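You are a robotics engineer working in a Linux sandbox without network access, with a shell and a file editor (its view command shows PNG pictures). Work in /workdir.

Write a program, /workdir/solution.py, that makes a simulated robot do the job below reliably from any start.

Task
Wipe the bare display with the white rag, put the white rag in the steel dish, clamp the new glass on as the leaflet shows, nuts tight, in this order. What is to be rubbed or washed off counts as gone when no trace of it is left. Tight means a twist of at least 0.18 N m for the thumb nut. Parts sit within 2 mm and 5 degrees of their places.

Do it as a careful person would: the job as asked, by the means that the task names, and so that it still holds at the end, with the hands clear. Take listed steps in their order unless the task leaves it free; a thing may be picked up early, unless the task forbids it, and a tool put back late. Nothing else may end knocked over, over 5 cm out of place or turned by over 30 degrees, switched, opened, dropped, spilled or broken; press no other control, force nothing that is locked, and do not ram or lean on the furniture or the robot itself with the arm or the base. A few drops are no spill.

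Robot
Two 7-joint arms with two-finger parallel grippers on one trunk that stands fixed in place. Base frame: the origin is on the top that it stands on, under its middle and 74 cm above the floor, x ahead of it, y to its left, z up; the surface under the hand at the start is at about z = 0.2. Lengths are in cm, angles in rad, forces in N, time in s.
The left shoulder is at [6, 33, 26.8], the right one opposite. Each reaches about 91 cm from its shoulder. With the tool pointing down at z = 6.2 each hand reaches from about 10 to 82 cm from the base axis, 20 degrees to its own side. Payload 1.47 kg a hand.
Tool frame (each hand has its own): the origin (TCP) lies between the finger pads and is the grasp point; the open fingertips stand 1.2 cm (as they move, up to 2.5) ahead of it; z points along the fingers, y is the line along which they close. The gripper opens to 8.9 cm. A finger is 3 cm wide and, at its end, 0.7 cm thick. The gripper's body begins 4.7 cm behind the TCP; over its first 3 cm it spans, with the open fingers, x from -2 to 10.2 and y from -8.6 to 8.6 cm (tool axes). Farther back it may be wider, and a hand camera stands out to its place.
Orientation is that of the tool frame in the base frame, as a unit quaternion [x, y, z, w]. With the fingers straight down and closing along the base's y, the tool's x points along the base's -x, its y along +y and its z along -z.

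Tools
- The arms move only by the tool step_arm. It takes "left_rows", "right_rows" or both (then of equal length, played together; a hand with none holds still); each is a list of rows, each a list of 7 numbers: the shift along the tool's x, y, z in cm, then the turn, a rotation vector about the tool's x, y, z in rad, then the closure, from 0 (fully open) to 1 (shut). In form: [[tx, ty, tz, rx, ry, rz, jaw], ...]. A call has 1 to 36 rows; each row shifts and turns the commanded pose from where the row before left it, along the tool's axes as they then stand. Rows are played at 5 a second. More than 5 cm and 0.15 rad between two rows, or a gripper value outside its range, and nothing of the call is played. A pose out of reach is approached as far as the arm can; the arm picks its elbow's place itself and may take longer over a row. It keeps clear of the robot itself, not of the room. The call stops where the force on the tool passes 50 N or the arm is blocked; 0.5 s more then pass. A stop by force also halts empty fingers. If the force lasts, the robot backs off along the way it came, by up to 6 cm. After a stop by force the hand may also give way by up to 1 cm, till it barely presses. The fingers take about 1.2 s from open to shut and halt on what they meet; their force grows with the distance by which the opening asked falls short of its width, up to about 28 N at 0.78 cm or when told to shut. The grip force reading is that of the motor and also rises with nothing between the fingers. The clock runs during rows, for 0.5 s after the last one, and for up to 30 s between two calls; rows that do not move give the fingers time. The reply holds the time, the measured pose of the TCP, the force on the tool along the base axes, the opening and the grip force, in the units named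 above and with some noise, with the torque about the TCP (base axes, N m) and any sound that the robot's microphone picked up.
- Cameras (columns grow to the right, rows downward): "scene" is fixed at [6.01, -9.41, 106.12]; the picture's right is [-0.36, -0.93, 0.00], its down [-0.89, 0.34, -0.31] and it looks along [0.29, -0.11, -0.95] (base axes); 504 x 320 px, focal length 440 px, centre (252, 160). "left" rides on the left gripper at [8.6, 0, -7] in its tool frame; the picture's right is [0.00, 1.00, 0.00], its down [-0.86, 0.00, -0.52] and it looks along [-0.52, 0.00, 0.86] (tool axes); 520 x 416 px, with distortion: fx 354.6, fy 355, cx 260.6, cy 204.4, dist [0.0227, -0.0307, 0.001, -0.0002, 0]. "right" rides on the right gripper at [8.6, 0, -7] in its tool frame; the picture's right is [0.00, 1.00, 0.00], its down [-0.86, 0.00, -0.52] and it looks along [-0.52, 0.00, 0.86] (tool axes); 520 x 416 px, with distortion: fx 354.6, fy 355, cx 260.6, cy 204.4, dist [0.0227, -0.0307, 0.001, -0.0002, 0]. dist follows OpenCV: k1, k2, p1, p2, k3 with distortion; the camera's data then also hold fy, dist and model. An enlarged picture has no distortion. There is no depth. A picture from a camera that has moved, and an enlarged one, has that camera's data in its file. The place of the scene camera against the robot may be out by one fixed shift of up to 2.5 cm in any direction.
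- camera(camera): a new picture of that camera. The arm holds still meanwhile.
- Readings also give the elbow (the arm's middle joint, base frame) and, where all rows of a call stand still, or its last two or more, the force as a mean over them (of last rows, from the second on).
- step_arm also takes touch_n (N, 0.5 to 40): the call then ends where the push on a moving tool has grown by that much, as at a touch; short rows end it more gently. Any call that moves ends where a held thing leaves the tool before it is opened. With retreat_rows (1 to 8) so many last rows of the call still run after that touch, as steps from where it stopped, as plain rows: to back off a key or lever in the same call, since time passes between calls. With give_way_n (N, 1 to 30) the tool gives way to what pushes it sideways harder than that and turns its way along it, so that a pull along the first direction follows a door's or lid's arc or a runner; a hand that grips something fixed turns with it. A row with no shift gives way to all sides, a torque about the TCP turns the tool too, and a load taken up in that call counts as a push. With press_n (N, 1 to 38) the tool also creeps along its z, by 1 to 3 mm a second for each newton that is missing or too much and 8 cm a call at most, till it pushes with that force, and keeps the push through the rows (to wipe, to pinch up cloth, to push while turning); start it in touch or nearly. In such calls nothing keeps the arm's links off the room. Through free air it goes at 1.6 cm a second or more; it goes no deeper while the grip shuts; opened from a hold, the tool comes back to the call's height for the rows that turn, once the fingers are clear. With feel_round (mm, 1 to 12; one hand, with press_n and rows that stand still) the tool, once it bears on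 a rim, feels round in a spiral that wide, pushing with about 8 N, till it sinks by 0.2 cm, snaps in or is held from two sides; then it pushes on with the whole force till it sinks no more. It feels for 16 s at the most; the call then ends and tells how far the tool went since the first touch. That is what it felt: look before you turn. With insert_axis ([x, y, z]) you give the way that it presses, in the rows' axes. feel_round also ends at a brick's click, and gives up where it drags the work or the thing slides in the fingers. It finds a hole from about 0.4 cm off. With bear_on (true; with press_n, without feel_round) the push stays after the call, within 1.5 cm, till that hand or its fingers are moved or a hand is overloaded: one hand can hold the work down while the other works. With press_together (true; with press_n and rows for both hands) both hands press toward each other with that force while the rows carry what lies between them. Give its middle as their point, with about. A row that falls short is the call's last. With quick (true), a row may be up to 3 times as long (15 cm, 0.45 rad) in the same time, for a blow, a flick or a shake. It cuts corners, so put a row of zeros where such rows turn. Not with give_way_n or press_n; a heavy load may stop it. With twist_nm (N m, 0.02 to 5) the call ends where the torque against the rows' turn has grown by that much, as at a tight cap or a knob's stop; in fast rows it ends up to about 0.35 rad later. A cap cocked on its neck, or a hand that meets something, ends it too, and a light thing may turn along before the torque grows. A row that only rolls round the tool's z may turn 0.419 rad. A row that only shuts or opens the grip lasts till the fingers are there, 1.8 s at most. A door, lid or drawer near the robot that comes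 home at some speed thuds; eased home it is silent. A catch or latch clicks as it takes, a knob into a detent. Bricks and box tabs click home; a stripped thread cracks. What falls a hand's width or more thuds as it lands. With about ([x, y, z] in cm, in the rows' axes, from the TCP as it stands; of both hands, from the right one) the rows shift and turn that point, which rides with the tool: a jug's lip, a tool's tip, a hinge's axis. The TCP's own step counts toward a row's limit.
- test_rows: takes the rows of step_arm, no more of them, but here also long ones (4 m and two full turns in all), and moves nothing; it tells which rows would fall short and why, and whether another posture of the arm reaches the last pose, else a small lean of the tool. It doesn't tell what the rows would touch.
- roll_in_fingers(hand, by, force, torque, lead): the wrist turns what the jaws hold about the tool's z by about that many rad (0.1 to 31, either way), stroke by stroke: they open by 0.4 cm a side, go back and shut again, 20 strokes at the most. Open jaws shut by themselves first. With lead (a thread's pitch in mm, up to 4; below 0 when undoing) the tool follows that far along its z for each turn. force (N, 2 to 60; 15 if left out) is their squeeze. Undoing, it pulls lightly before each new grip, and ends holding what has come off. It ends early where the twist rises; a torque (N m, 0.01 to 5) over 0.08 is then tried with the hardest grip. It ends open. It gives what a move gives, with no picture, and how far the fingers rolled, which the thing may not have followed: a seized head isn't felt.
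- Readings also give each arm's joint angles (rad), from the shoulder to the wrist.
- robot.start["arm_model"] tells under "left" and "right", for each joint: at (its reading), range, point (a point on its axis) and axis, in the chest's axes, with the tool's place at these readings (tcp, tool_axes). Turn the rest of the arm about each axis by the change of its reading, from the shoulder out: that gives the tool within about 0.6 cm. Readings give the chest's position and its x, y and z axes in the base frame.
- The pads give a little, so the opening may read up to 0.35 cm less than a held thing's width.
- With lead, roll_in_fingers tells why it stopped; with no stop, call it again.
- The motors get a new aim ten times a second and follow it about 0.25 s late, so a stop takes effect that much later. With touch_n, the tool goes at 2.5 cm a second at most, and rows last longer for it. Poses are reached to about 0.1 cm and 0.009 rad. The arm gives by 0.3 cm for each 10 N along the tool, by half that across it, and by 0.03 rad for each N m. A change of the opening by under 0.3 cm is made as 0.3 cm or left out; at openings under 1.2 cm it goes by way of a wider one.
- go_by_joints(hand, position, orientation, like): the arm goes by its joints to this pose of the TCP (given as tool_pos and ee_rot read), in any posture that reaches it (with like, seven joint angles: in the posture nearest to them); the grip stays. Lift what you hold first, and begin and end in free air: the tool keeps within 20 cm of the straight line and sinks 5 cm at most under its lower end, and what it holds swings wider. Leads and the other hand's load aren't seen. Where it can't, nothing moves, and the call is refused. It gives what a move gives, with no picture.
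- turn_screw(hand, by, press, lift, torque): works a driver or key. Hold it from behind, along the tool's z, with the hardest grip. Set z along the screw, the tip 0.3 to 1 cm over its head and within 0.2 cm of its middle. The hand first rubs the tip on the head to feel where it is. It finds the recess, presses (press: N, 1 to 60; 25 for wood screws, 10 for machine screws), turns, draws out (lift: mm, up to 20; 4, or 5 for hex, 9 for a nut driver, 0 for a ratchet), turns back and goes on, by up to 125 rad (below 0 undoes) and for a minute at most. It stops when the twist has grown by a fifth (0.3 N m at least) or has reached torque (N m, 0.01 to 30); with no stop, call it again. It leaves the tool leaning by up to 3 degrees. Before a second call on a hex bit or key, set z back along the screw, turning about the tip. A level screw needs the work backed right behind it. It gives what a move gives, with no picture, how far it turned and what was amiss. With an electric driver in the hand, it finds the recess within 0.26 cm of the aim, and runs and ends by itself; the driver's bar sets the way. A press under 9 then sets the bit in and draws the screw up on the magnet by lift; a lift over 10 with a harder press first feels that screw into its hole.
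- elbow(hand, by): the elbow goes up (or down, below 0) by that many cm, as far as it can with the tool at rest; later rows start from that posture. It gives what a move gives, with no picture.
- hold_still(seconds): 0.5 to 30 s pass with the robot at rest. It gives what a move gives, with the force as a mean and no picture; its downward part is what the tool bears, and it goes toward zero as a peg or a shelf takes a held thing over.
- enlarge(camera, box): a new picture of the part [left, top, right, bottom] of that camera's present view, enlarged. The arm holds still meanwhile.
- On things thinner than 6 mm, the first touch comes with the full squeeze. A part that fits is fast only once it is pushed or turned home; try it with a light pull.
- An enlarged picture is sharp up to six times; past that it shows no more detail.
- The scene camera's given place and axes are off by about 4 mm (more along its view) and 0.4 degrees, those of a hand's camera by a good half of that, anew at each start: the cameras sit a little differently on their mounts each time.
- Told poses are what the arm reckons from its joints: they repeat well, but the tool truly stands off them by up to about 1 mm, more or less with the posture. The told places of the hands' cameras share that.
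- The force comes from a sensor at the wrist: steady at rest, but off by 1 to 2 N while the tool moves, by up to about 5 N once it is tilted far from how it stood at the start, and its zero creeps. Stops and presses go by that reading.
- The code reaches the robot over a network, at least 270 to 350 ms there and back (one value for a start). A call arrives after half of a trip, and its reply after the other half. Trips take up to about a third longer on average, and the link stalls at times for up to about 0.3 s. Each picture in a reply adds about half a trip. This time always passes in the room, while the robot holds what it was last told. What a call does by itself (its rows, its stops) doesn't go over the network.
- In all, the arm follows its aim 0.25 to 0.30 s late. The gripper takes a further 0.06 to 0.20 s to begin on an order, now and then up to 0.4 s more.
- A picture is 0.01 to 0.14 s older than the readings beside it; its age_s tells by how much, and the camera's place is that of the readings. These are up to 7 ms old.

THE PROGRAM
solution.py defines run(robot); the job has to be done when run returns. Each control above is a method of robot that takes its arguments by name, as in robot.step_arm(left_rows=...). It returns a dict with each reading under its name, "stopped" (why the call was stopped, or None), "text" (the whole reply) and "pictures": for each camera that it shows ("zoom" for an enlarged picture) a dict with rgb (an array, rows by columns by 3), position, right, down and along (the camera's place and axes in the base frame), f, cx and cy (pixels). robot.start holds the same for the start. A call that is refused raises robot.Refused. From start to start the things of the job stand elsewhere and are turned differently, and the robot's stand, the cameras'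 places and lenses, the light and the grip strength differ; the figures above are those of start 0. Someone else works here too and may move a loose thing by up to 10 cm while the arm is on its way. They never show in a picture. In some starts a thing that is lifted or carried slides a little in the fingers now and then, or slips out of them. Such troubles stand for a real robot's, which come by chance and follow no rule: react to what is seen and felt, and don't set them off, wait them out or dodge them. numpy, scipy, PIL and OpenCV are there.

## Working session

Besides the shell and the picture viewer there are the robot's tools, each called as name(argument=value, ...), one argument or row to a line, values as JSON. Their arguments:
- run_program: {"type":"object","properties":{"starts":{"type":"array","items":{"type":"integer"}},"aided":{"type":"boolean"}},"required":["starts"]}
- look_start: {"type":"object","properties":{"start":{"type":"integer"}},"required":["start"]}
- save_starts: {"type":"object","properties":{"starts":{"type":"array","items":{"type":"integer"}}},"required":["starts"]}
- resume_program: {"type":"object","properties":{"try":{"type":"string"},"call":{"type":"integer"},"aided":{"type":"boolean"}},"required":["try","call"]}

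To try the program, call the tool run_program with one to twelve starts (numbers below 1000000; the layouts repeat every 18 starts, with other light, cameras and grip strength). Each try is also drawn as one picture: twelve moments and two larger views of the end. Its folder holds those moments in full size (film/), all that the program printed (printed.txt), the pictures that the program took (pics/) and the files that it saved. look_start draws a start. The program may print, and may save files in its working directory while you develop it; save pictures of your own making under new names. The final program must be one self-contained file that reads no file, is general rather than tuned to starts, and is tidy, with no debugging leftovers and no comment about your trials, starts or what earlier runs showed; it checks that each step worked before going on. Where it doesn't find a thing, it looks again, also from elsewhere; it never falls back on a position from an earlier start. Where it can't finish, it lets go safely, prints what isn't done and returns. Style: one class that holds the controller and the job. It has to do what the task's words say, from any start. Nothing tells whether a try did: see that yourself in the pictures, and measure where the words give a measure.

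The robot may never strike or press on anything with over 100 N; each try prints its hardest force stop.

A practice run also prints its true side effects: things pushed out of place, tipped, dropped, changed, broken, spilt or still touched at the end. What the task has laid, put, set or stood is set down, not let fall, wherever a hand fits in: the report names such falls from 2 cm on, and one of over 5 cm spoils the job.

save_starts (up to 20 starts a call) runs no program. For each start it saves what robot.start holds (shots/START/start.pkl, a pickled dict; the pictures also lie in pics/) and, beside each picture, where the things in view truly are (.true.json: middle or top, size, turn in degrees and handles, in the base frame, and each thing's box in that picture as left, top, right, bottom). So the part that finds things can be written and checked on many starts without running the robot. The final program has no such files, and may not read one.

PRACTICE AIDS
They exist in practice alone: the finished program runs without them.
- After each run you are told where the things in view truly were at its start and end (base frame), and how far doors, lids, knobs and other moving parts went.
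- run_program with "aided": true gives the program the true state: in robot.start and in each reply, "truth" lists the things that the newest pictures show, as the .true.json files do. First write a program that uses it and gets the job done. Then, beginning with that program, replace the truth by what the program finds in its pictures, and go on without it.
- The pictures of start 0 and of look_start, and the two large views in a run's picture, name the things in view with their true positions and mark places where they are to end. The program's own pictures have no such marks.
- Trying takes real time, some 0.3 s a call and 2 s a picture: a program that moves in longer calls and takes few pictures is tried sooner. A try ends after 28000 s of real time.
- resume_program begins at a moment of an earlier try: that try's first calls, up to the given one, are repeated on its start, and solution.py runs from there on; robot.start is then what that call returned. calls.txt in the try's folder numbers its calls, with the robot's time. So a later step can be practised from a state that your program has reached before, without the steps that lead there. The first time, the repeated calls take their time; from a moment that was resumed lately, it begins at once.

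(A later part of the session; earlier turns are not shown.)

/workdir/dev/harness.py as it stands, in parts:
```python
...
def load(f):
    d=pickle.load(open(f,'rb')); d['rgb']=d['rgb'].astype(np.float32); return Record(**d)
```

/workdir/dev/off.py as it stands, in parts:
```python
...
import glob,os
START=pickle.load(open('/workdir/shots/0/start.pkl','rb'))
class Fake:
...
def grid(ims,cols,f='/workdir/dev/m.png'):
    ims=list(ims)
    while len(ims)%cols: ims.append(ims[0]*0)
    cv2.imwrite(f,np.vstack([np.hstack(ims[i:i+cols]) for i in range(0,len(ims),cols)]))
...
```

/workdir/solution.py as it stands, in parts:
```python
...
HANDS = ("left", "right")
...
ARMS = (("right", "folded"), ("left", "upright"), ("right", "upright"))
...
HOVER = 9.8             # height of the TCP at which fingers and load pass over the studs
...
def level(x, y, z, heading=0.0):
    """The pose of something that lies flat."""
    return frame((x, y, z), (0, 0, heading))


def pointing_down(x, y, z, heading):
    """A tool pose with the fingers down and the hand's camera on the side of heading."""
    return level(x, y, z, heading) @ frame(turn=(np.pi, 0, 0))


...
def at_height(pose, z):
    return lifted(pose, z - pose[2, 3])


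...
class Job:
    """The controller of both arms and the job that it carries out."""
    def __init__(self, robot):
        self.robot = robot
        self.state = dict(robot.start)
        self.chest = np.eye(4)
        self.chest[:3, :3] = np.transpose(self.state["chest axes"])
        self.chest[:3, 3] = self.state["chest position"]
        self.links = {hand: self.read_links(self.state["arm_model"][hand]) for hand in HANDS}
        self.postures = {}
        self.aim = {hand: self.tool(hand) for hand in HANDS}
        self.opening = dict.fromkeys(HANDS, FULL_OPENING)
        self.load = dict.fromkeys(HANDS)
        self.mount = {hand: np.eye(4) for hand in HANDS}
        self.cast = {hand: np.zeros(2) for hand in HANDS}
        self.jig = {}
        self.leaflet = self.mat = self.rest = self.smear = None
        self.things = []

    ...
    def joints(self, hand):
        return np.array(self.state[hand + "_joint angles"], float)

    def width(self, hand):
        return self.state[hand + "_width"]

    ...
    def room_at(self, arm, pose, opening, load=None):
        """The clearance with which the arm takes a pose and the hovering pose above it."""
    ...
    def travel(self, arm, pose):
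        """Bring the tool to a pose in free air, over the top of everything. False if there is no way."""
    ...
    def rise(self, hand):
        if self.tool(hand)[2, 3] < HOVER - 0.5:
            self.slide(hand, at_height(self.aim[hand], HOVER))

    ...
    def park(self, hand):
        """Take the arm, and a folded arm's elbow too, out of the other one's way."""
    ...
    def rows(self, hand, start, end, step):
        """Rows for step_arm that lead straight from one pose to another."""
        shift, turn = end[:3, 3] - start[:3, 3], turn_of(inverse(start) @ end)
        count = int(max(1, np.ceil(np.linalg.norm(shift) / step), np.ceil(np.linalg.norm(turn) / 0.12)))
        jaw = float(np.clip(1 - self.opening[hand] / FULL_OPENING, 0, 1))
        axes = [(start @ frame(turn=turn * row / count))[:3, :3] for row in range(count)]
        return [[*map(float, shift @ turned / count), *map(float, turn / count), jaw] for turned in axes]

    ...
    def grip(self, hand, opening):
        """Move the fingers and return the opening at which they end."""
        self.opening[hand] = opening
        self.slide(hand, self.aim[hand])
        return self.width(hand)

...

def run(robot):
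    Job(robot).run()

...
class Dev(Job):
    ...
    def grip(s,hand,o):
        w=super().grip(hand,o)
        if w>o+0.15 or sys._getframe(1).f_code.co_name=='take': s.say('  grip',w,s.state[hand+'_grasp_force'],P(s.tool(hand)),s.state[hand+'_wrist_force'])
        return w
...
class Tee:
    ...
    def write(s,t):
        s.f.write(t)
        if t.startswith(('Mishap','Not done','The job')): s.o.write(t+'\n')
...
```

run_program(
  starts=[108,109,111,112,115,117,118,119,121,122,124,125],
  aided=true,
)

```text
start 108: the program ran to its end; ended at 1012 s after 318 calls; force stops 0; side effects: none; picture: runs/022_start108/film.png
truly, at the start (base frame, cm): white rag middle [38.9, -31.3, 1.5], its own corners [[40.6, -28.7, 2.2], [41.4, -29.4, 1.6], [41.2, -29.4, 1.0], [39.9, -29.1, 0.5]], 31% lying open; bare display middle [25.2, -6.4, 1.5], turned -3.0 degrees; dish top [41.5, -19.8, 0.6], turned -90.0 degrees; end guide middle [29.3, -68.9, 0.7], turned 98.0 degrees; cover glass middle [25.8, 4.6, 1.4], turned -3.0 degrees; silicone pad middle [39.5, -45.8, 0.6], turned 40.0 degrees; pressure plate middle [19.2, -51.3, 0.6], turned 13.0 degrees; nylon washer middle [39.6, -36.8, 0.5], turned -12.0 degrees; nylon washer middle [34.6, -54.9, 0.5], turned 113.0 degrees; thumb nut middle [47.2, -4.2, 0.9], turned 62.0 degrees; thumb nut middle [42.7, 9.1, 0.9], turned -75.0 degrees; glass rest middle [25.6, -0.4, 0.8], turned -93.0 degrees; leaflet middle [61.4, -36.8, 13.5], turned -101.0 degrees; steel dish middle [41.5, -19.8, 1.3], turned -90.0 degrees
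truly, at the end (base frame, cm): white rag middle [42.0, -20.2, 1.7], its own corners [[39.9, -22.9, 0.9], [38.8, -24.0, 1.4], [38.4, -17.7, 2.8], [42.8, -15.7, 1.0]], 54% lying open; bare display middle [28.1, -25.0, 1.9], turned -90.0 degrees; dish top [41.5, -19.8, 0.6], turned -90.0 degrees; pressure plate middle [28.0, -25.0, 3.3], turned 90.0 degrees; thumb nut middle [28.0, -15.4, 4.9], turned 162.0 degrees
The job is done.

start 109: the program ran to its end; ended at 971 s after 314 calls; force stops 0; side effects: none; picture: runs/022_start109/film.png
truly, at the start (base frame, cm): white rag middle [38.9, -26.3, 1.5], its own corners [[40.6, -23.7, 2.2], [41.4, -24.4, 1.6], [41.2, -24.4, 1.0], [39.9, -24.1, 0.5]], 31% lying open; bare display middle [27.8, 4.2, 1.5], turned -7.0 degrees; dish top [41.5, -14.8, 0.6], turned -90.0 degrees; end guide middle [29.5, -52.3, 0.8], turned -50.0 degrees; cover glass middle [29.2, 15.1, 1.4], turned -7.0 degrees; silicone pad middle [44.2, -38.4, 0.6], turned -108.0 degrees; pressure plate middle [19.9, -42.7, 0.6], turned -97.0 degrees; nylon washer middle [52.5, -52.1, 0.5], turned 175.0 degrees; nylon washer middle [36.6, -57.0, 0.5], turned 56.0 degrees; thumb nut middle [40.3, 7.3, 0.9], turned -169.0 degrees; thumb nut middle [45.6, -4.8, 0.9], turned -149.0 degrees; steel dish middle [41.5, -14.8, 1.3], turned -90.0 degrees; leaflet middle [64.0, -27.3, 13.5], turned -98.0 degrees; glass rest middle [28.6, 10.1, 0.8], turned -97.0 degrees
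truly, at the end (base frame, cm): white rag middle [41.3, -15.4, 1.3], its own corners [[43.9, -11.6, 1.5], [43.3, -11.9, 2.6], [43.4, -19.0, 1.8], [43.8, -19.1, 1.2]], 54% lying open; dish top [41.5, -14.8, 0.6], turned -90.0 degrees; end guide middle [28.0, -26.6, 2.0], turned -90.0 degrees; cover glass middle [28.0, -20.1, 2.2], turned -90.0 degrees; silicone pad middle [28.1, -20.1, 2.6], turned -90.0 degrees; pressure plate middle [27.9, -19.9, 3.3], turned -90.0 degrees; thumb nut middle [28.0, -10.4, 4.9], turned -22.0 degrees; thumb nut middle [28.0, -29.6, 5.0], turned -17.0 degrees; stock carton middle [65.1, 31.4, 7.5], turned 3.0 degrees; glass rest middle [28.6, 10.1, 0.8], turned -97.0 degrees; stock carton middle [65.3, 31.7, 4.5], turned 0.0 degrees
The job is done.

start 111: the program ran to its end; ended at 980 s after 310 calls; force stops 0; side effects: none; picture: runs/022_start111/film.png
truly, at the start (base frame, cm): white rag middle [38.9, -26.3, 1.5], its own corners [[40.6, -23.7, 2.2], [41.4, -24.4, 1.6], [41.2, -24.4, 1.0], [39.9, -24.1, 0.5]], 31% lying open; bare display middle [30.9, 2.0, 1.5], turned 15.0 degrees; dish top [42.5, -16.5, 0.6], turned 175.0 degrees; end guide middle [31.0, -55.4, 0.8], turned -175.0 degrees; cover glass middle [28.0, 12.6, 1.4], turned 15.0 degrees; silicone pad middle [35.2, -41.1, 0.6], turned -68.0 degrees; nylon washer middle [42.0, -7.1, 0.5], turned -74.0 degrees; nylon washer middle [47.0, -25.6, 0.5], turned -15.0 degrees; thumb nut middle [45.0, -35.9, 0.9], turned 165.0 degrees; thumb nut middle [46.1, 0.9, 0.9], turned -15.0 degrees; steel dish middle [42.5, -16.5, 1.3], turned 175.0 degrees; glass rest middle [29.3, 7.8, 0.8], turned -75.0 degrees; leaflet middle [63.2, -24.7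, 13.5], turned -83.0 degrees
truly, at the end (base frame, cm): white rag middle [42.9, -16.5, 1.3], its own corners [[40.2, -12.6, 1.5], [40.6, -13.1, 1.9], [47.2, -16.2, 1.7], [47.2, -15.5, 1.1]], 56% lying open; bare display middle [28.0, -20.0, 2.0], turned -90.0 degrees; dish top [42.5, -16.5, 0.6], turned 175.0 degrees; end guide middle [28.0, -26.5, 2.0], turned -90.0 degrees; cover glass middle [28.0, -20.0, 2.2], turned 90.0 degrees; silicone pad middle [28.1, -19.9, 2.6], turned -90.0 degrees; pressure plate middle [28.0, -19.9, 3.3], turned -90.0 degrees; nylon washer middle [28.0, -10.4, 4.0], turned -118.0 degrees; nylon washer middle [28.0, -29.6, 4.0], turned -1.0 degrees; thumb nut middle [28.0, -29.6, 5.0], turned 11.0 degrees; thumb nut middle [28.0, -10.4, 4.9], turned 169.0 degrees; stock carton middle [65.1, 31.4, 7.5], turned 3.0 degrees; stock carton middle [65.3, 31.7, 4.5], turned 0.0 degrees
The job is done.

start 112: the program ran to its end; ended at 895 s after 291 calls; force stops 0; side effects: none; picture: runs/022_start112/film.png
truly, at the start (base frame, cm): white rag middle [38.9, -31.3, 1.5], its own corners [[40.6, -28.7, 2.2], [41.4, -29.4, 1.6], [41.2, -29.4, 1.0], [39.9, -29.1, 0.5]], 31% lying open; bare display middle [20.9, -7.5, 1.5], turned -4.0 degrees; dish top [41.5, -19.8, 0.6], turned -90.0 degrees; end guide middle [42.7, -59.5, 0.8], turned -178.0 degrees; cover glass middle [21.8, 3.4, 1.4], turned -4.0 degrees; silicone pad middle [40.4, -43.2, 0.6], turned 169.0 degrees; pressure plate middle [20.1, -56.4, 0.6], turned 10.0 degrees; nylon washer middle [45.2, -67.3, 0.5], turned 40.0 degrees; thumb nut middle [41.8, 7.6, 0.9], turned 42.0 degrees; glass rest middle [21.4, -1.6, 0.8], turned -94.0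 degrees; steel dish middle [41.5, -19.8, 1.3], turned -90.0 degrees; leaflet middle [62.8, -18.5, 13.5], turned -90.0 degrees
truly, at the end (base frame, cm): white rag middle [41.6, -19.5, 1.4], its own corners [[39.4, -23.0, 0.9], [39.4, -23.7, 1.5], [38.1, -16.3, 1.1], [40.4, -15.3, 1.0]], 57% lying open; bare display middle [28.0, -25.1, 2.0], turned -90.0 degrees; dish top [41.5, -19.8, 0.6], turned -90.0 degrees; silicone pad middle [28.0, -24.9, 2.6], turned 90.0 degrees; pressure plate middle [27.9, -24.9, 3.3], turned 90.0 degrees; nylon washer middle [28.0, -15.4, 4.0], turned 57.0 degrees; thumb nut middle [28.0, -34.6, 5.0], turned 155.0 degrees; thumb nut middle [28.0, -15.4, 4.9], turned -176.0 degrees
Mishap: the fingers met something at the pad.
The job is done.

start 115: the program ran to its end; ended at 506 s after 248 calls; force stops 0; side effects: none; picture: runs/022_start115/film.png
truly, at the start (base frame, cm): white rag middle [38.9, -21.3, 1.5], its own corners [[40.6, -18.7, 2.2], [41.4, -19.4, 1.6], [41.2, -19.4, 1.0], [39.9, -19.1, 0.5]], 31% lying open; bare display middle [29.6, 9.2, 1.5], turned 23.0 degrees; dish top [41.5, -9.8, 0.6], turned -90.0 degrees; end guide middle [23.1, -55.1, 0.8], turned -136.0 degrees; cover glass middle [25.2, 19.3, 1.4], turned 23.0 degrees; silicone pad middle [38.8, -32.7, 0.6], turned -115.0 degrees; pressure plate middle [19.7, -34.1, 0.6], turned -88.0 degrees; nylon washer middle [44.5, -44.9, 0.5], turned 93.0 degrees; nylon washer middle [31.9, -49.5, 0.5], turned -41.0 degrees; thumb nut middle [33.5, 0.4, 0.9], turned 75.0 degrees; thumb nut middle [42.0, 7.1, 0.9], turned 33.0 degrees; steel dish middle [41.5, -9.8, 1.3], turned -90.0 degrees; glass rest middle [27.2, 14.7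, 0.8], turned -67.0 degrees; leaflet middle [65.3, -14.0, 13.5], turned -94.0 degrees
truly, at the end (base frame, cm): white rag middle [41.0, -10.2, 1.3], its own corners [[43.7, -6.4, 1.5], [42.8, -6.8, 3.1], [43.3, -13.7, 1.7], [43.7, -14.0, 1.0]], 56% lying open; dish top [41.5, -9.8, 0.6], turned -90.0 degrees; end guide middle [28.0, -21.5, 2.0], turned -90.0 degrees; cover glass middle [28.0, -15.0, 2.2], turned 90.0 degrees; silicone pad middle [28.1, -15.1, 2.6], turned -90.0 degrees; pressure plate middle [19.7, -34.1, 0.6], turned -88.0 degrees; nylon washer middle [44.5, -44.9, 0.5], turned 93.0 degrees; thumb nut middle [33.5, 0.4, 0.9], turned 75.0 degrees; thumb nut middle [42.0, 7.1, 0.9], turned 33.0 degrees; glass rest middle [27.2, 14.7, 0.8], turned -67.0 degrees; stock carton middle [65.1, 36.4, 7.5], turned 3.0 degrees; stock carton middle [65.3, 36.7, 4.5], turned 0.0 degrees; stock carton middle [65.5, 37.0, 1.5], turned -2.0 degrees
Mishap: the fingers did not close on the pressure plate.
Mishap: the fingers did not close on the pressure plate.
Mishap: the fingers did not close on the pressure plate.
Mishap: the fingers did not close on the pressure plate.
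Mishap: the fingers did not close on the pressure plate.
Mishap: the fingers did not close on the pressure plate.
Not done: placing the pressure plate, and all that follows.

start 117: the program ran to its end; ended at 991 s after 332 calls; force stops 0; side effects: none; picture: runs/022_start117/film.png
truly, at the start (base frame, cm): white rag middle [38.9, -31.4, 1.5], its own corners [[40.5, -28.7, 2.2], [41.4, -29.4, 1.6], [41.2, -29.4, 1.0], [39.9, -29.1, 0.5]], 31% lying open; bare display middle [23.6, -3.2, 1.5], turned 10.0 degrees; dish top [39.6, -18.7, 0.6], turned -80.0 degrees; end guide middle [42.3, -67.3, 0.8], turned 36.0 degrees; cover glass middle [21.6, 7.6, 1.4], turned 10.0 degrees; silicone pad middle [39.8, -43.8, 0.6], turned -94.0 degrees; pressure plate middle [28.7, -59.0, 0.6], turned 88.0 degrees; nylon washer middle [20.2, -32.6, 0.5], turned -132.0 degrees; nylon washer middle [53.3, -44.5, 0.5], turned -148.0 degrees; thumb nut middle [34.4, -3.4, 0.9], turned 92.0 degrees; thumb nut middle [38.9, -5.5, 0.9], turned -86.0 degrees; leaflet middle [63.9, -17.6, 13.5], turned -96.0 degrees; steel dish middle [39.6, -18.7, 1.3], turned -80.0 degrees; glass rest middle [22.5, 2.7, 0.8], turned -80.0 degrees; stock carton middle [65.1, 26.4, 7.5], turned 3.0 degrees; stock carton middle [65.3, 26.7, 4.5], turned 0.0 degrees
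truly, at the end (base frame, cm): white rag middle [40.1, -18.4, 2.1], its own corners [[37.3, -18.8, 3.4], [37.4, -17.1, 2.5], [37.2, -16.8, 1.3], [37.7, -17.6, 0.9]], 30% lying open; dish top [39.6, -18.7, 0.6], turned -80.0 degrees; end guide middle [28.0, -31.6, 2.0], turned -90.0 degrees; cover glass middle [28.0, -25.1, 2.2], turned 90.0 degrees; silicone pad middle [28.1, -24.9, 2.6], turned -90.0 degrees; pressure plate middle [28.0, -25.0, 3.3], turned 90.0 degrees; nylon washer middle [27.9, -15.5, 4.0], turned -41.0 degrees; thumb nut middle [28.0, -15.4, 4.9], turned -52.0 degrees; thumb nut middle [28.0, -34.6, 5.0], turned 72.0 degrees
Mishap: the fingers did not close on the end guide.
The job is done.

start 118: the program ran to its end; ended at 975 s after 324 calls; force stops 0; side effects: none; picture: runs/022_start118/film.png
truly, at the start (base frame, cm): white rag middle [38.9, -26.3, 1.5], its own corners [[40.6, -23.7, 2.2], [41.4, -24.4, 1.6], [41.2, -24.4, 1.0], [39.9, -24.1, 0.5]], 31% lying open; bare display middle [27.9, 0.8, 1.5], turned 24.0 degrees; dish top [41.5, -14.8, 0.6], turned -90.0 degrees; end guide middle [41.0, -42.4, 0.8], turned -4.0 degrees; cover glass middle [23.4, 10.8, 1.4], turned 24.0 degrees; silicone pad middle [32.8, -41.3, 0.6], turned -96.0 degrees; pressure plate middle [22.6, -53.2, 0.6], turned 103.0 degrees; nylon washer middle [49.6, -32.9, 0.5], turned -119.0 degrees; nylon washer middle [31.8, -57.8, 0.5], turned -159.0 degrees; thumb nut middle [43.4, 9.8, 0.9], turned -111.0 degrees; thumb nut middle [40.5, -2.2, 0.9], turned 111.0 degrees; steel dish middle [41.5, -14.8, 1.3], turned -90.0 degrees; leaflet middle [65.1, -22.6, 13.5], turned -93.0 degrees; glass rest middle [25.5, 6.3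, 0.8], turned -66.0 degrees; stock carton middle [65.1, 31.4, 7.5], turned 3.0 degrees
truly, at the end (base frame, cm): white rag middle [41.1, -15.7, 1.3], its own corners [[43.6, -11.8, 1.5], [43.2, -12.0, 2.2], [43.2, -19.3, 1.8], [43.6, -19.4, 1.1]], 55% lying open; dish top [41.5, -14.8, 0.6], turned -90.0 degrees; end guide middle [28.0, -26.6, 2.0], turned -90.0 degrees; cover glass middle [28.0, -20.0, 2.2], turned 90.0 degrees; silicone pad middle [28.1, -20.1, 2.6], turned -90.0 degrees; pressure plate middle [28.0, -20.0, 3.3], turned 90.0 degrees; nylon washer middle [28.0, -10.4, 4.0], turned -152.0 degrees; thumb nut middle [28.0, -10.4, 4.9], turned -98.0 degrees; thumb nut middle [28.0, -29.6, 5.0], turned -81.0 degrees; stock carton middle [65.1, 31.4, 7.5], turned 3.0 degrees; stock carton middle [65.3, 31.7, 4.5], turned 0.0 degrees
Mishap: the fingers did not close on the nut.
The job is done.

start 119: the program ran to its end; ended at 1018 s after 325 calls; force stops 0; side effects: none; picture: runs/022_start119/film.png
truly, at the start (base frame, cm): white rag middle [38.9, -26.3, 1.5], its own corners [[40.6, -23.7, 2.2], [41.4, -24.4, 1.6], [41.2, -24.4, 1.0], [39.9, -24.1, 0.5]], 31% lying open; bare display middle [20.2, 2.6, 1.5], turned -13.0 degrees; dish top [41.5, -14.8, 0.6], turned -90.0 degrees; end guide middle [35.1, -59.5, 0.8], turned -66.0 degrees; cover glass middle [22.6, 13.3, 1.4], turned -13.0 degrees; silicone pad middle [45.2, -41.6, 0.6], turned 129.0 degrees; pressure plate middle [19.6, -58.3, 0.6], turned 133.0 degrees; nylon washer middle [21.1, -38.6, 0.5], turned 57.0 degrees; nylon washer middle [48.1, -56.0, 0.5], turned 157.0 degrees; thumb nut middle [36.7, 17.2, 0.9], turned 102.0 degrees;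 thumb nut middle [22.1, -6.9, 0.9], turned -56.0 degrees; steel dish middle [41.5, -14.8, 1.3], turned -90.0 degrees; glass rest middle [21.5, 8.5, 0.8], turned -103.0 degrees; leaflet middle [64.3, -27.4, 13.5], turned -88.0 degrees
truly, at the end (base frame, cm): white rag middle [41.0, -12.4, 1.6], its own corners [[44.2, -9.3, 2.1], [43.8, -10.0, 3.4], [42.5, -16.5, 1.6], [42.8, -16.1, 1.2]], 51% lying open; dish top [41.5, -14.8, 0.6], turned -90.0 degrees; end guide middle [28.1, -26.5, 2.0], turned -91.0 degrees; silicone pad middle [28.1, -20.0, 2.6], turned 90.0 degrees; pressure plate middle [28.0, -19.9, 3.3], turned 90.0 degrees; nylon washer middle [28.0, -10.3, 4.0], turned 89.0 degrees; thumb nut middle [28.0, -10.4, 4.9], turned 112.0 degrees; thumb nut middle [28.0, -29.6, 4.9], turned -8.0 degrees
Mishap: the nut could not be turned: it turns too hard, or the strokes slip, at about 0.22 N m.
The job is done.

start 121: the program ran to its end; ended at 996 s after 337 calls; force stops 0; side effects: none; picture: runs/022_start121/film.png
truly, at the start (base frame, cm): white rag middle [33.9, -26.3, 1.5], its own corners [[35.6, -23.7, 2.2], [36.4, -24.4, 1.6], [36.2, -24.4, 1.0], [34.9, -24.1, 0.5]], 31% lying open; bare display middle [17.8, 0.0, 1.5], turned 12.0 degrees; dish top [36.5, -14.8, 0.6], turned -90.0 degrees; end guide middle [36.7, -34.2, 0.8], turned 88.0 degrees; cover glass middle [15.5, 10.7, 1.4], turned 12.0 degrees; silicone pad middle [37.4, -56.5, 0.6], turned 94.0 degrees; pressure plate middle [17.2, -48.2, 0.6], turned -100.0 degrees; nylon washer middle [26.2, -54.5, 0.5], turned -86.0 degrees; nylon washer middle [31.4, -45.3, 0.5], turned -172.0 degrees; thumb nut middle [34.7, 22.3, 0.9], turned -3.0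 degrees; thumb nut middle [14.7, -17.3, 0.9], turned -105.0 degrees; steel dish middle [36.5, -14.8, 1.3], turned -90.0 degrees; glass rest middle [16.5, 5.8, 0.8], turned -78.0 degrees
truly, at the end (base frame, cm): white rag middle [36.5, -13.0, 1.4], its own corners [[39.7, -9.4, 1.6], [39.1, -10.7, 3.4], [37.7, -17.3, 1.7], [38.3, -16.7, 1.1]], 55% lying open; dish top [36.5, -14.8, 0.6], turned -90.0 degrees; end guide middle [23.1, -26.5, 2.0], turned -91.0 degrees; silicone pad middle [23.0, -19.9, 2.6], turned 90.0 degrees; pressure plate middle [22.9, -19.9, 3.4], turned -90.0 degrees; nylon washer middle [22.9, -10.4, 3.9], turned -158.0 degrees; thumb nut middle [23.0, -10.4, 4.9], turned 15.0 degrees; thumb nut middle [23.0, -29.6, 5.0], turned -24.0 degrees; stock carton middle [60.1, 31.4, 7.5], turned 3.0 degrees; stock carton middle [60.3, 31.7, 4.5], turned 0.0 degrees; stock carton middle [60.5, 32.0, 1.5], turned -2.0 degrees
Mishap: the fingers did not close on the end guide.
The job is done.

start 122: the program ran to its end; ended at 1011 s after 330 calls; force stops 0; side effects: none; picture: runs/022_start122/film.png
truly, at the start (base frame, cm): white rag middle [33.9, -21.3, 1.5], its own corners [[35.6, -18.7, 2.2], [36.4, -19.4, 1.6], [36.2, -19.4, 1.0], [34.9, -19.1, 0.5]], 31% lying open; bare display middle [28.3, 7.0, 1.5], turned 31.0 degrees; dish top [36.1, -10.9, 0.6], turned -18.0 degrees; end guide middle [39.8, -43.7, 0.8], turned -175.0 degrees; cover glass middle [22.6, 16.4, 1.4], turned 31.0 degrees; silicone pad middle [27.3, -40.3, 0.6], turned -94.0 degrees; pressure plate middle [18.0, -47.7, 0.6], turned -87.0 degrees; nylon washer middle [17.0, -2.6, 0.5], turned -121.0 degrees; nylon washer middle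 [38.3, -53.1, 0.5], turned -129.0 degrees; thumb nut middle [14.8, -15.5, 0.9], turned -29.0 degrees; thumb nut middle [44.6, 6.3, 0.9], turned -127.0 degrees; leaflet middle [59.5, -13.7, 13.5], turned -93.0 degrees; steel dish middle [36.1, -10.9, 1.3], turned -18.0 degrees; glass rest middle [25.2, 12.1, 0.8], turned -59.0 degrees; stock carton middle [60.1, 36.4, 7.5], turned 3.0 degrees
truly, at the end (base frame, cm): white rag middle [36.9, -11.1, 1.3], its own corners [[34.9, -6.9, 1.6], [35.2, -7.4, 2.1], [41.2, -11.6, 1.6], [41.3, -10.7, 1.0]], 57% lying open; bare display middle [23.1, -15.1, 2.0], turned -90.0 degrees; dish top [36.1, -10.9, 0.6], turned -18.0 degrees; end guide middle [23.0, -21.6, 2.0], turned -90.0 degrees; cover glass middle [23.1, -15.1, 2.2], turned 90.0 degrees; silicone pad middle [23.1, -15.0, 2.6], turned -90.0 degrees; pressure plate middle [23.0, -15.0, 3.3], turned -90.0 degrees; thumb nut middle [23.0, -24.6, 5.0], turned 54.0 degrees; thumb nut middle [23.0, -5.4, 4.9], turned 51.0 degrees; stock carton middle [60.1, 36.4, 7.5], turned 3.0 degrees; stock carton middle [60.3, 36.7, 4.5], turned 0.0 degrees; stock carton middle [60.5, 37.0, 1.5], turned -2.0 degrees; glass rest middle [25.2, 12.1, 0.8], turned -59.0 degrees
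Mishap: the pad does not sit in its place.
The job is done.

start 124: the program ran to its end; ended at 959 s after 326 calls; force stops 0; side effects: none; picture: runs/022_start124/film.png
truly, at the start (base frame, cm): white rag middle [38.9, -21.3, 1.5], its own corners [[40.6, -18.7, 2.2], [41.4, -19.4, 1.6], [41.2, -19.4, 1.0], [39.9, -19.1, 0.5]], 31% lying open; bare display middle [19.6, 3.1, 1.4], turned 3.0 degrees; dish top [41.5, -9.8, 0.6], turned -90.0 degrees; end guide middle [29.0, -53.7, 0.8], turned 104.0 degrees; cover glass middle [19.1, 14.1, 1.3], turned 3.0 degrees; silicone pad middle [29.6, -42.3, 0.6], turned -101.0 degrees; pressure plate middle [20.1, -42.8, 0.6], turned -85.0 degrees; nylon washer middle [32.0, 6.2, 0.5], turned 7.0 degrees; nylon washer middle [38.4, -31.4, 0.5], turned 49.0 degrees; thumb nut middle [50.7, 5.0, 0.9], turned -113.0 degrees; thumb nut middle [35.0, 13.0, 0.9], turned -165.0 degrees; steel dish middle [41.5, -9.8, 1.3], turned -90.0 degrees; leaflet middle [62.7, -26.5, 13.5], turned -104.0 degrees
truly, at the end (base frame, cm): white rag middle [41.8, -8.3, 1.4], its own corners [[45.8, -5.7, 1.7], [45.3, -6.3, 2.6], [42.0, -12.8, 1.4], [42.6, -12.6, 1.1]], 56% lying open; dish top [41.5, -9.8, 0.6], turned -90.0 degrees; end guide middle [28.0, -21.6, 2.0], turned -90.0 degrees; silicone pad middle [28.0, -14.9, 2.6], turned -90.0 degrees; pressure plate middle [28.0, -15.0, 3.3], turned -90.0 degrees; nylon washer middle [28.0, -5.3, 4.0], turned -13.0 degrees; thumb nut middle [28.0, -24.6, 5.0], turned 125.0 degrees; thumb nut middle [28.0, -5.4, 4.9], turned 40.0 degrees; stock carton middle [65.1, 36.4, 7.5], turned 3.0 degrees; stock carton middle [65.3, 36.7, 4.5], turned 0.0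 degrees; stock carton middle [65.5, 37.0, 1.5], turned -2.0 degrees
Mishap: the fingers did not close on the washer.
The job is done.

start 125: the program ran to its end; ended at 949 s after 308 calls; force stops 0; side effects: none; picture: runs/022_start125/film.png
truly, at the start (base frame, cm): white rag middle [38.9, -31.3, 1.5], its own corners [[40.6, -28.7, 2.2], [41.4, -29.4, 1.6], [41.2, -29.4, 1.0], [39.9, -29.1, 0.5]], 31% lying open; bare display middle [19.5, -3.3, 1.5], turned -31.0 degrees; dish top [41.5, -19.8, 0.6], turned -90.0 degrees; end guide middle [41.9, -43.8, 0.8], turned -18.0 degrees; cover glass middle [25.1, 6.1, 1.4], turned -31.0 degrees; silicone pad middle [33.0, -43.2, 0.6], turned -86.0 degrees; pressure plate middle [19.4, -61.4, 0.6], turned 166.0 degrees; nylon washer middle [50.3, -60.1, 0.5], turned 61.0 degrees; nylon washer middle [40.3, -59.9, 0.5], turned 155.0 degrees; thumb nut middle [30.2, 15.9, 0.9], turned 10.0 degrees; thumb nut middle [31.8, -12.1, 0.9], turned 9.0 degrees; steel dish middle [41.5, -19.8, 1.3], turned -90.0 degrees; leaflet middle [58.9, -28.2, 13.5], turned -87.0 degrees; glass rest middle [22.6, 1.8, 0.8], turned -121.0 degrees; stock carton middle [65.1, 26.4, 7.5], turned 3.0 degrees; stock carton middle [65.3, 26.7, 4.5], turned 0.0 degrees
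truly, at the end (base frame, cm): white rag middle [41.8, -19.1, 1.4], its own corners [[39.6, -22.8, 0.9], [39.5, -23.1, 1.5], [38.7, -15.7, 1.5], [40.1, -15.1, 0.9]], 55% lying open; bare display middle [28.0, -25.1, 2.0], turned -90.0 degrees; dish top [41.5, -19.8, 0.6], turned -90.0 degrees; end guide middle [28.0, -31.6, 2.0], turned -90.0 degrees; silicone pad middle [28.0, -25.2, 2.6], turned -90.0 degrees; pressure plate middle [28.0, -24.9, 3.3], turned 90.0 degrees; thumb nut middle [28.0, -15.4, 4.9], turned 165.0 degrees; thumb nut middle [28.0, -34.6, 5.0], turned 180.0 degrees
The job is done.
```

```bash
cd /workdir; for r in runs/022_*; do echo $r $(grep "smear" $r/log.txt | awk '{print $NF}') " real $(tail -2 $r/log.txt | head -1 | cut -c9-13)"; done; for s in 112 117 118 121 122 124; do echo "--- $s"; grep -B4 -A4 "Mishap" runs/022_start$s/log.txt | cut -c1-200; done
```

```text
runs/022_start108 0.402 0.368 0.385 0.573 0.348 0.640  real  2302
runs/022_start109 0.368 0.250 0.486 0.213 0.379 0.383  real  2170
runs/022_start111 0.110 0.582 0.117 0.554 0.139 0.583  real  2212
runs/022_start112 0.164 0.072 0.101  real  1635
runs/022_start115 0.165 0.465 0.171 0.557 0.404 0.481  real  1504
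runs/022_start117 0.559 0.606 0.617 0.418 0.462 0.351  real  2297
runs/022_start118 0.314 0.472 0.208 0.441 0.157 0.413  real  2179
runs/022_start119 0.398 0.404 0.313 0.413 0.479 0.382  real  2149
runs/022_start121 0.472 0.428 0.773 0.523 0.693 0.666  real  2143
runs/022_start122 0.112 0.730 0.095 0.761 0.104 0.651  real  2141
runs/022_start124 0.184 0.174 0.169 0.182 0.156 0.274  real  2106
runs/022_start125 0.220 0.597 0.444 0.509 0.554 0.375  real  2052
--- 112
[ 296.5|  854] == place_on_jig pad
[ 302.5|  863]   spot 35 pad 1.0 True (40.36 -43.15 0.27 169.0° t0.5) 0.95+1.00/1.00 0.58+0.53/1.00  TRUE [40.4, -43.2] [0.2, 0.9] y169.0 t0
[ 302.5|  863]   take ('right', 'folded') (40.35 -43.02 2.52 169.2° t0.0) open 6.9 merit 4.08
[ 310.0|  871]   lower to 2.52 touch 2.73 
Mishap: the fingers met something at the pad.
[ 319.4|  883]   spot 36 pad 1.0 True (46.04 -40.86 0.21 169.1° t0.2) 0.78+1.00/0.65 0.61+0.65/0.54  TRUE [46.1, -41.0] [0.2, 0.9] y169.0 t0
[ 325.7|  891]   spot 37 pad 1.0 True (46.00 -40.92 0.23 169.0° t0.4) 0.96+1.00/1.00 0.60+0.53/1.00  TRUE [46.1, -41.0] [0.2, 0.9] y169.0 t0
[ 325.7|  891]   take ('right', 'folded') (46.04 -40.86 2.52 169.1° t0.0) open 6.9 merit 3.90
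[ 334.5|  902]   grip 5.4 11.2 (46.00 -40.91 2.50 169.0° t0.2) [-0.2, 0.2, 0.8]
--- 117
[ 281.8| 1398]   spot 29 end guide 1.0 True (42.36 -67.25 0.24 -143.7° t0.2) 0.85+0.95/1.00  TRUE [42.3, -67.3] [0.2, 1.4] y36.0 t0
[ 281.8| 1398]   take ('right', 'folded') (42.29 -67.40 2.39 -143.9° t0.0) open 8.2 merit 4.05
[ 290.5| 1405]   grip 6.16 0.0 (42.38 -67.25 2.41 -143.9° t0.1) [-0.7, 0.9, 0.1]
[ 292.1| 1407]   grip 8.16 0.0 (42.38 -67.25 2.41 -143.9° t0.1) [-0.7, 0.7, 0.2]
Mishap: the fingers did not close on the end guide.
[ 297.7| 1412]   spot 30 end guide 1.0 False (42.36 -67.25 0.24 -143.7° t0.2) 0.04+0.10/1.00  
[ 297.7| 1413]   spot 30 end guide 12.0 True (44.40 -76.70 0.20 -146.4° t0.7) 0.74+0.71/0.85  TRUE [44.4, -76.8] [0.0, 1.2] y34.0 t0
[ 313.7| 1428]   spot 31 end guide 1.0 True (44.53 -76.77 0.07 -145.9° t0.2) 0.89+0.96/1.00  TRUE [44.4, -76.8] [0.0, 1.2] y34.0 t0
[ 313.7| 1428]   take ('right', 'upright') (44.40 -76.70 2.27 33.6° t0.0) open 8.2 merit 3.16
--- 118
[ 513.0| 1600]   spot 59 nut 1.0 True (40.57 -2.13 0.26 -0.0° t0.2) 0.97+1.00/1.00 0.03+0.12/1.00  TRUE [40.5, -2.2] [0.2, 1.6] y111.0 t0
[ 513.0| 1600]   take ('right', 'folded') (40.45 -2.22 2.98 105.0° t0.0) open 4.1 merit 4.19
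[ 521.8| 1607]   grip 2.17 0.0 (40.56 -2.18 2.93 105.2° t0.2) [0.5, -0.2, 0.1]
[ 523.2| 1608]   grip 4.15 0.1 (40.56 -2.18 2.92 105.2° t0.2) [0.5, 0.0, 0.1]
Mishap: the fingers did not close on the nut.
[ 529.7| 1616]   spot 60 nut 1.0 False (40.57 -2.13 0.26 -0.0° t0.2) 0.00+0.05/0.40 0.00+0.00/0.35  
[ 529.7| 1616]   spot 60 nut 12.0 True (46.59 -1.69 0.24 -0.0° t0.3) 0.86+1.00/0.90 0.14+0.16/0.40  TRUE [46.5, -1.7] [0.2, 1.6] y115.0 t0
[ 534.0| 1622]   spot 61 nut 1.0 True (46.55 -1.62 0.29 0.0° t0.1) 0.97+0.98/1.00 0.03+0.17/1.00  TRUE [46.5, -1.7] [0.2, 1.6] y115.0 t0
[ 534.0| 1622]   take ('right', 'folded') (46.59 -1.69 2.86 105.0° t0.0) open 4.1 merit 4.20
--- 121
[ 275.8| 1212]   spot 30 end guide 1.0 True (36.62 -34.10 0.25 -91.8° t0.2) 0.88+0.95/1.00  TRUE [36.7, -34.2] [0.2, 1.4] y88.0 t0
[ 275.8| 1212]   take ('right', 'folded') (36.75 -33.96 2.39 88.2° t0.0) open 8.2 merit 3.85
[ 284.4| 1220]   grip 6.22 0.0 (36.65 -34.11 2.38 88.1° t0.2) [0.1, 0.5, 0.1]
[ 285.8| 1221]   grip 8.21 0.1 (36.65 -34.11 2.38 88.1° t0.2) [0.2, 0.4, -0.1]
Mishap: the fingers did not close on the end guide.
[ 291.2| 1231]   spot 31 end guide 1.0 False (36.62 -34.10 0.25 -91.8° t0.2) 0.35+0.29/1.00  
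[ 291.2| 1231]   spot 31 end guide 12.0 True (37.10 -41.39 0.19 -91.6° t0.0) 0.70+0.91/1.00  TRUE [37.2, -41.5] [0.2, 1.4] y88.0 t0
[ 294.4| 1234]   spot 32 end guide 1.0 True (37.08 -41.39 0.23 -91.6° t0.2) 0.90+0.94/1.00  TRUE [37.2, -41.5] [0.2, 1.4] y88.0 t0
[ 294.4| 1234]   take ('right', 'folded') (37.10 -41.39 2.27 88.4° t0.0) open 8.2 merit 4.18
--- 122
[ 415.4| 1389]   hold 43 (0.04 -0.10 -0.17 0.4° t0.9) 0.83/1.00 at (27.52 -40.29 7.36 86.1° t0.7) TRUE [27.4, -40.4] [7.5, 8.2] y-94.0 t0
[ 421.0| 1397]   hold 44 (0.24 0.04 -0.04 -0.2° t0.3) 0.95/1.00 at (23.13 -14.78 3.05 89.5° t0.4) TRUE [23.0, -15.1] [3.2, 4.0] y-90.0 t0
[ 425.0| 1402]   lower to 4.34 touch 4.89 part 2.36
[ 427.9| 1407]   sits 45 False (-0.15 -0.08 0.07 -0.0° t2.5) 0.95/1.00 TRUE [23.1, -15.3] [2.2, 3.3] y-90.0 t2
Mishap: the pad does not sit in its place.
[ 431.3| 1410]   spot 46 pad 1.0 True (23.19 -15.29 2.40 90.0° t1.9) 0.99+1.00/1.00 0.61+0.67/1.00  TRUE [23.1, -15.3] [2.2, 3.3] y-90.0 t2
[ 431.3| 1410]   take ('right', 'folded') (23.20 -15.16 4.70 -90.1° t0.0) open 6.9 merit 4.20
[ 439.9| 1419]   grip 5.4 11.7 (23.18 -15.29 4.82 -90.2° t0.2) [-1.1, 0.4, -0.1]
[ 441.4| 1423]   hold 47 (0.22 -0.03 -0.06 0.1° t3.6) 0.71/1.00 at (23.21 -15.09 7.45 89.9° t3.5) TRUE [23.2, -15.3] [7.2, 8.3] y-90.0 t2
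--- 124
[ 471.9| 1483]   take ('right', 'folded') (32.04 6.34 2.77 150.0° t0.0) open 3.4 merit 4.19
[ 479.1| 1490]   lower to 2.12 touch 2.65 
[ 481.5| 1492]   grip 1.36 0.2 (31.89 6.17 2.81 150.2° t0.4) [-0.4, -0.2, 0.0]
[ 482.9| 1493]   grip 3.35 0.0 (31.90 6.17 2.81 150.2° t0.4) [-0.1, 0.0, 0.5]
Mishap: the fingers did not close on the washer.
[ 489.8| 1502]   spot 55 washer 1.0 False (31.88 6.15 0.21 -0.0° t0.1) 0.00+0.00/1.00 0.00+0.00/1.00  
[ 489.8| 1502]   spot 55 washer 12.0 True (39.03 -0.35 0.19 -0.0° t0.1) 0.69+1.00/0.67 0.45+0.21/1.00  TRUE [39.1, -0.3] [0.2, 0.7] y3.0 t0
[ 494.2| 1508]   spot 56 washer 1.0 True (39.01 -0.35 0.21 -0.0° t0.1) 0.99+0.92/1.00 0.00+0.00/1.00  TRUE [39.1, -0.3] [0.2, 0.7] y3.0 t0
[ 494.2| 1508]   take ('right', 'folded') (39.03 -0.35 2.74 105.0° t0.0) open 3.4 merit 4.14
```

```bash
cd /workdir && grep -A16 "place_on_jig plate" runs/022_start115/log.txt | cut -c1-200; echo; grep -h " roll \|turn_nut\|secure\|Mishap" runs/022_start119/log.txt runs/022_start121/log.txt runs/022_start122/log.txt | cut -c1-200; ls runs/022_start115 | grep -v pkl; cat runs/022_start119/printed.txt | tail
```

```text
[ 404.7| 1412] == place_on_jig plate
[ 410.3| 1419]   spot 46 pressure plate 1.0 True (19.78 -34.12 0.15 92.4° t0.4) 0.81+0.94/1.00  TRUE [19.7, -34.1] [0.0, 1.2] y-88.0 t4
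[ 410.3| 1419]   take ('right', 'folded') (19.49 -28.46 2.61 92.1° t0.0) open 5.7 merit -3.53
[ 419.6| 1427]   grip 4.39 0.1 (19.55 -28.61 5.20 92.5° t0.0) [-0.4, 0.0, 0.3]
[ 421.1| 1428]   grip 5.69 0.1 (19.55 -28.61 5.19 92.5° t0.0) [-0.4, -0.1, 0.2]
Mishap: the fingers did not close on the pressure plate.
[ 426.4| 1434]   spot 47 pressure plate 1.0 True (19.76 -34.12 0.13 92.5° t0.5) 0.82+0.91/1.00  TRUE [19.7, -34.1] [0.0, 1.2] y-88.0 t4
[ 426.4| 1434]   take ('right', 'folded') (19.48 -27.12 2.51 92.4° t0.0) open 5.7 merit -7.85
[ 435.0| 1441]   grip 4.39 0.1 (19.48 -27.13 4.10 92.4° t0.0) [-0.5, 0.0, 0.1]
[ 436.5| 1442]   grip 5.69 0.0 (19.48 -27.12 4.10 92.4° t0.0) [-0.4, 0.0, 0.1]
Mishap: the fingers did not close on the pressure plate.
[ 441.7| 1448]   spot 48 pressure plate 1.0 True (19.75 -34.12 0.12 92.5° t0.6) 0.81+0.93/1.00  TRUE [19.7, -34.1] [0.0, 1.2] y-88.0 t4
[ 441.7| 1448]   take ('right', 'folded') (19.46 -27.13 2.51 92.5° t0.0) open 5.7 merit -7.77
[ 450.1| 1455]   grip 4.39 0.0 (19.47 -27.07 4.07 92.4° t0.2) [-0.3, -0.2, -0.1]
[ 451.5| 1457]   grip 5.69 0.1 (19.48 -27.07 4.06 92.4° t0.2) [-0.3, -0.2, -0.1]
Mishap: the fingers did not close on the pressure plate.
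[ 456.8| 1463]   spot 49 pressure plate 1.0 True (19.76 -34.11 0.11 92.5° t0.5) 0.80+0.92/1.00  TRUE [19.7, -34.1] [0.0, 1.2] y-88.0 t4

[ 600.5| 1629] == turn_nut nut
[ 677.4| 1715]    roll right 31.0 18.151 7 None (28.00 -29.61 7.12 -50.6° t0.7)
[ 737.7| 1793]    roll right 13.264926535897931 13.265 6 None (28.09 -29.60 6.88 88.9° t1.1)
[ 739.0| 1795] == turn_nut nut
[ 809.9| 1870]    roll right 31.0 17.279 7 None (28.01 -10.39 7.27 -0.5° t0.9)
[ 871.9| 1947]    roll right 31.0 15.708 6 None (28.06 -10.41 6.93 -1.1° t0.7)
[ 926.4| 2026]    roll right 23.561667764616274 6.754 6 the twist at the wrist rose to the torque asked for (28.01 -10.36 6.81 -179.5° t0.6)
[ 927.7| 2028] == secure_nut nut
[ 964.6| 2085]    roll right 31.0 4.294 4 it turns too hard, or the strokes slip, at about 0.22 N m (27.98 -29.62 6.96 12.7° t0.2)
Mishap: the nut could not be turned: it turns too hard, or the strokes slip, at about 0.22 N m.
[ 987.9| 2117]    roll right 31.0 0.489 2 the twist at the wrist rose to the torque asked for (27.98 -29.64 7.13 60.3° t0.1)
[ 989.2| 2120] == secure_nut nut
[1009.7| 2147]    roll right 31.0 0.017 2 the twist at the wrist rose to the torque asked for (27.96 -10.57 6.98 88.9° t0.0)
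Mishap: the fingers did not close on the end guide.
[ 598.5| 1626] == turn_nut nut
[ 673.0| 1708]    roll right 31.0 17.453 7 None (22.99 -29.59 7.31 -55.7° t0.3)
[ 732.4| 1788]    roll right 13.962926535897932 13.963 6 None (22.94 -29.61 7.07 44.0° t0.9)
[ 733.6| 1790] == turn_nut nut
[ 802.2| 1871]    roll right 31.0 17.104 6 None (22.98 -10.41 7.20 9.9° t0.4)
[ 866.8| 1941]    roll right 31.0 15.533 6 None (23.02 -10.37 6.88 19.1° t0.7)
[ 946.0| 2081]    roll right 23.911667764616276 13.509 8 the twist at the wrist rose to the torque asked for (22.95 -10.37 6.73 173.0° t0.7)
[ 947.2| 2083] == secure_nut nut
[ 967.1| 2110]    roll right 31.0 0.017 2 the twist at the wrist rose to the torque asked for (22.97 -29.61 7.04 42.5° t0.3)
[ 968.3| 2112] == secure_nut nut
[ 988.1| 2141]    roll right 31.0 0.035 2 the twist at the wrist rose to the torque asked for (22.99 -10.38 6.97 81.4° t0.2)
Mishap: the pad does not sit in its place.
[ 634.8| 1664] == turn_nut nut
[ 702.4| 1738]    roll right 31.0 16.232 6 None (23.01 -24.62 7.29 -30.3° t0.4)
[ 763.2| 1824]    roll right 15.183926535897932 15.184 6 None (22.98 -24.61 7.00 -0.6° t0.8)
[ 764.5| 1826] == turn_nut nut
[ 834.1| 1904]    roll right 31.0 16.93 6 None (23.02 -5.40 7.21 19.7° t0.4)
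[ 896.1| 1980]    roll right 31.0 15.708 6 None (23.02 -5.42 6.95 19.6° t0.7)
[ 942.3| 2051]    roll right 23.910667764616278 6.999 5 the twist at the wrist rose to the torque asked for (23.02 -5.40 6.83 -151.2° t0.5)
[ 943.5| 2053] == secure_nut nut
[ 981.0| 2109]    roll right 31.0 3.316 3 the twist at the wrist rose to the torque asked for (23.03 -24.57 7.10 32.0° t0.1)
[ 982.3| 2112] == secure_nut nut
[1002.5| 2138]    roll right 31.0 0.192 2 the twist at the wrist rose to the torque asked for (23.01 -5.39 7.03 72.4° t0.2)
calls.txt
face015.npy
face017.npy
face019.npy
face021.npy
face023.npy
face025.npy
face027.npy
film
film.png
log.txt
pics
printed.txt
solution.py
Mishap: the nut could not be turned: it turns too hard, or the strokes slip, at about 0.22 N m.
The job is done.
```

```bash
cd /workdir && grep -n "" runs/022_start115/calls.txt | sed -n '150,185p' | cut -c1-170; cd dev && python3 - <<'E'
from off import *
F=sorted(glob.glob('/workdir/runs/022_start115/v*.pkl'))
ims=[load(f).rgb[...,::-1].astype(np.uint8) for f in (F[2],F[3],F[45],F[46])]
grid(ims,2)
E
```

```text
150:150 349.1 s step_arm
151:151 351.0 s go_by_joints
152:152 352.9 s go_by_joints
153:153 353.3 s camera
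154:154 354.6 s step_arm
155:155 357.6 s step_arm
156:156 359.5 s step_arm
157:157 361.6 s step_arm
158:158 363.2 s step_arm
159:159 363.5 s camera
160:160 366.0 s go_by_joints
161:161 368.2 s go_by_joints
162:162 371.0 s step_arm
163:163 371.3 s camera
164:164 372.6 s step_arm
165:165 374.6 s step_arm
166:166 375.9 s step_arm
167:167 377.4 s step_arm
168:168 377.7 s camera
169:169 379.6 s step_arm
170:170 381.7 s go_by_joints
171:171 382.0 s camera
172:172 383.4 s step_arm
173:173 386.4 s step_arm
174:174 388.9 s step_arm
175:175 391.0 s step_arm
176:176 392.6 s step_arm
177:177 392.9 s camera
178:178 395.2 s go_by_joints
179:179 397.8 s step_arm
180:180 398.1 s camera
181:181 399.4 s step_arm
182:182 401.8 s step_arm
183:183 403.2 s step_arm
184:184 404.7 s step_arm
185:185 405.0 s camera
```

View /workdir/dev/m.png

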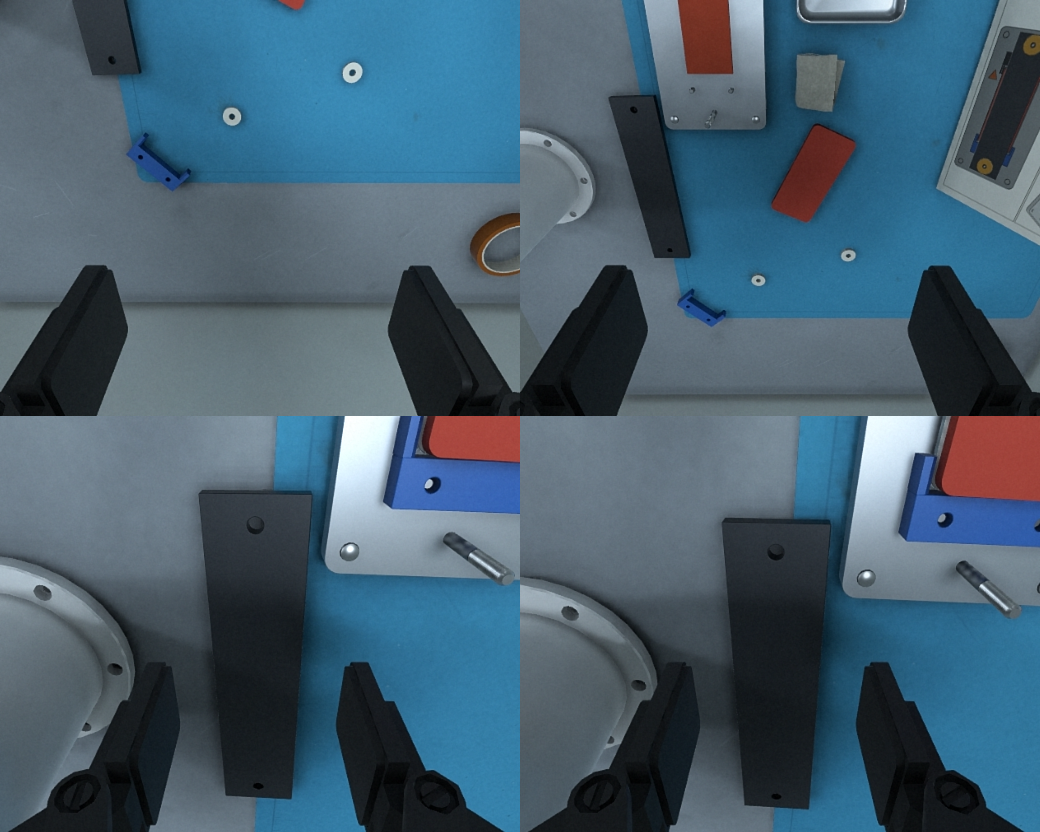

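```bash
cd /workdir && python3 - <<'E'
import pickle
s=pickle.load(open('shots/0/start.pkl','rb'))
base=open('solution.py').read(); base=base[:base.rindex('def run(robot):')]
exp='''
MODEL=%r
def run(robot):
    print('has model','arm_model' in robot.start, list(robot.start)[:40])
    st=dict(robot.start)
    if 'chest axes' not in st or 'left_tool_pos' not in st: st.update(robot.hold_still(seconds=0.5))
    st.setdefault('arm_model',MODEL)
    class R:
        start=st
        def __getattr__(s,n): return getattr(robot,n)
    j=Job(R()); j.jig={'right':level(28,-15,0,np.pi/2)}; j.opening={h:j.width(h) for h in HANDS}
    plate=level(19.7,-34.1,0.2,np.radians(92))
    for arm in ARMS[:2]:
        h=arm[0]; j.rise(h); j.grip(h,5.7)
        j.park('left' if h=='right' else 'right')
        for turn in (0,np.pi):
          for off in (-9.5,-7,-4,4,7,9.5):
            pose=plate@level(0,0,0,turn)@pointing_down(off,0,2.3,0)
            room=j.room_at(arm,pose,5.7)
            if room<-3: print(arm,round(turn),off,'room %%.1f'%%room); continue
            ok=j.travel(arm,at_height(pose,HOVER))
            if not ok: print(arm,round(turn),off,'room %%.1f'%%room,'no travel'); continue
            r=robot.test_rows(**{h+'_rows':j.rows(h,j.aim[h],pose,1.0)})
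            print(arm,round(turn),off,'room %%.1f'%%room,np.round(j.joints(h),2).tolist(),{k:v for k,v in r.items() if k not in('text','pictures')} if off==7 and turn==0 else '',r['text'][:330].replace('\\n',' | '))
'''%s['arm_model']
open('solution.py','w').write(base+exp)
E
```

```text
(no output)
```

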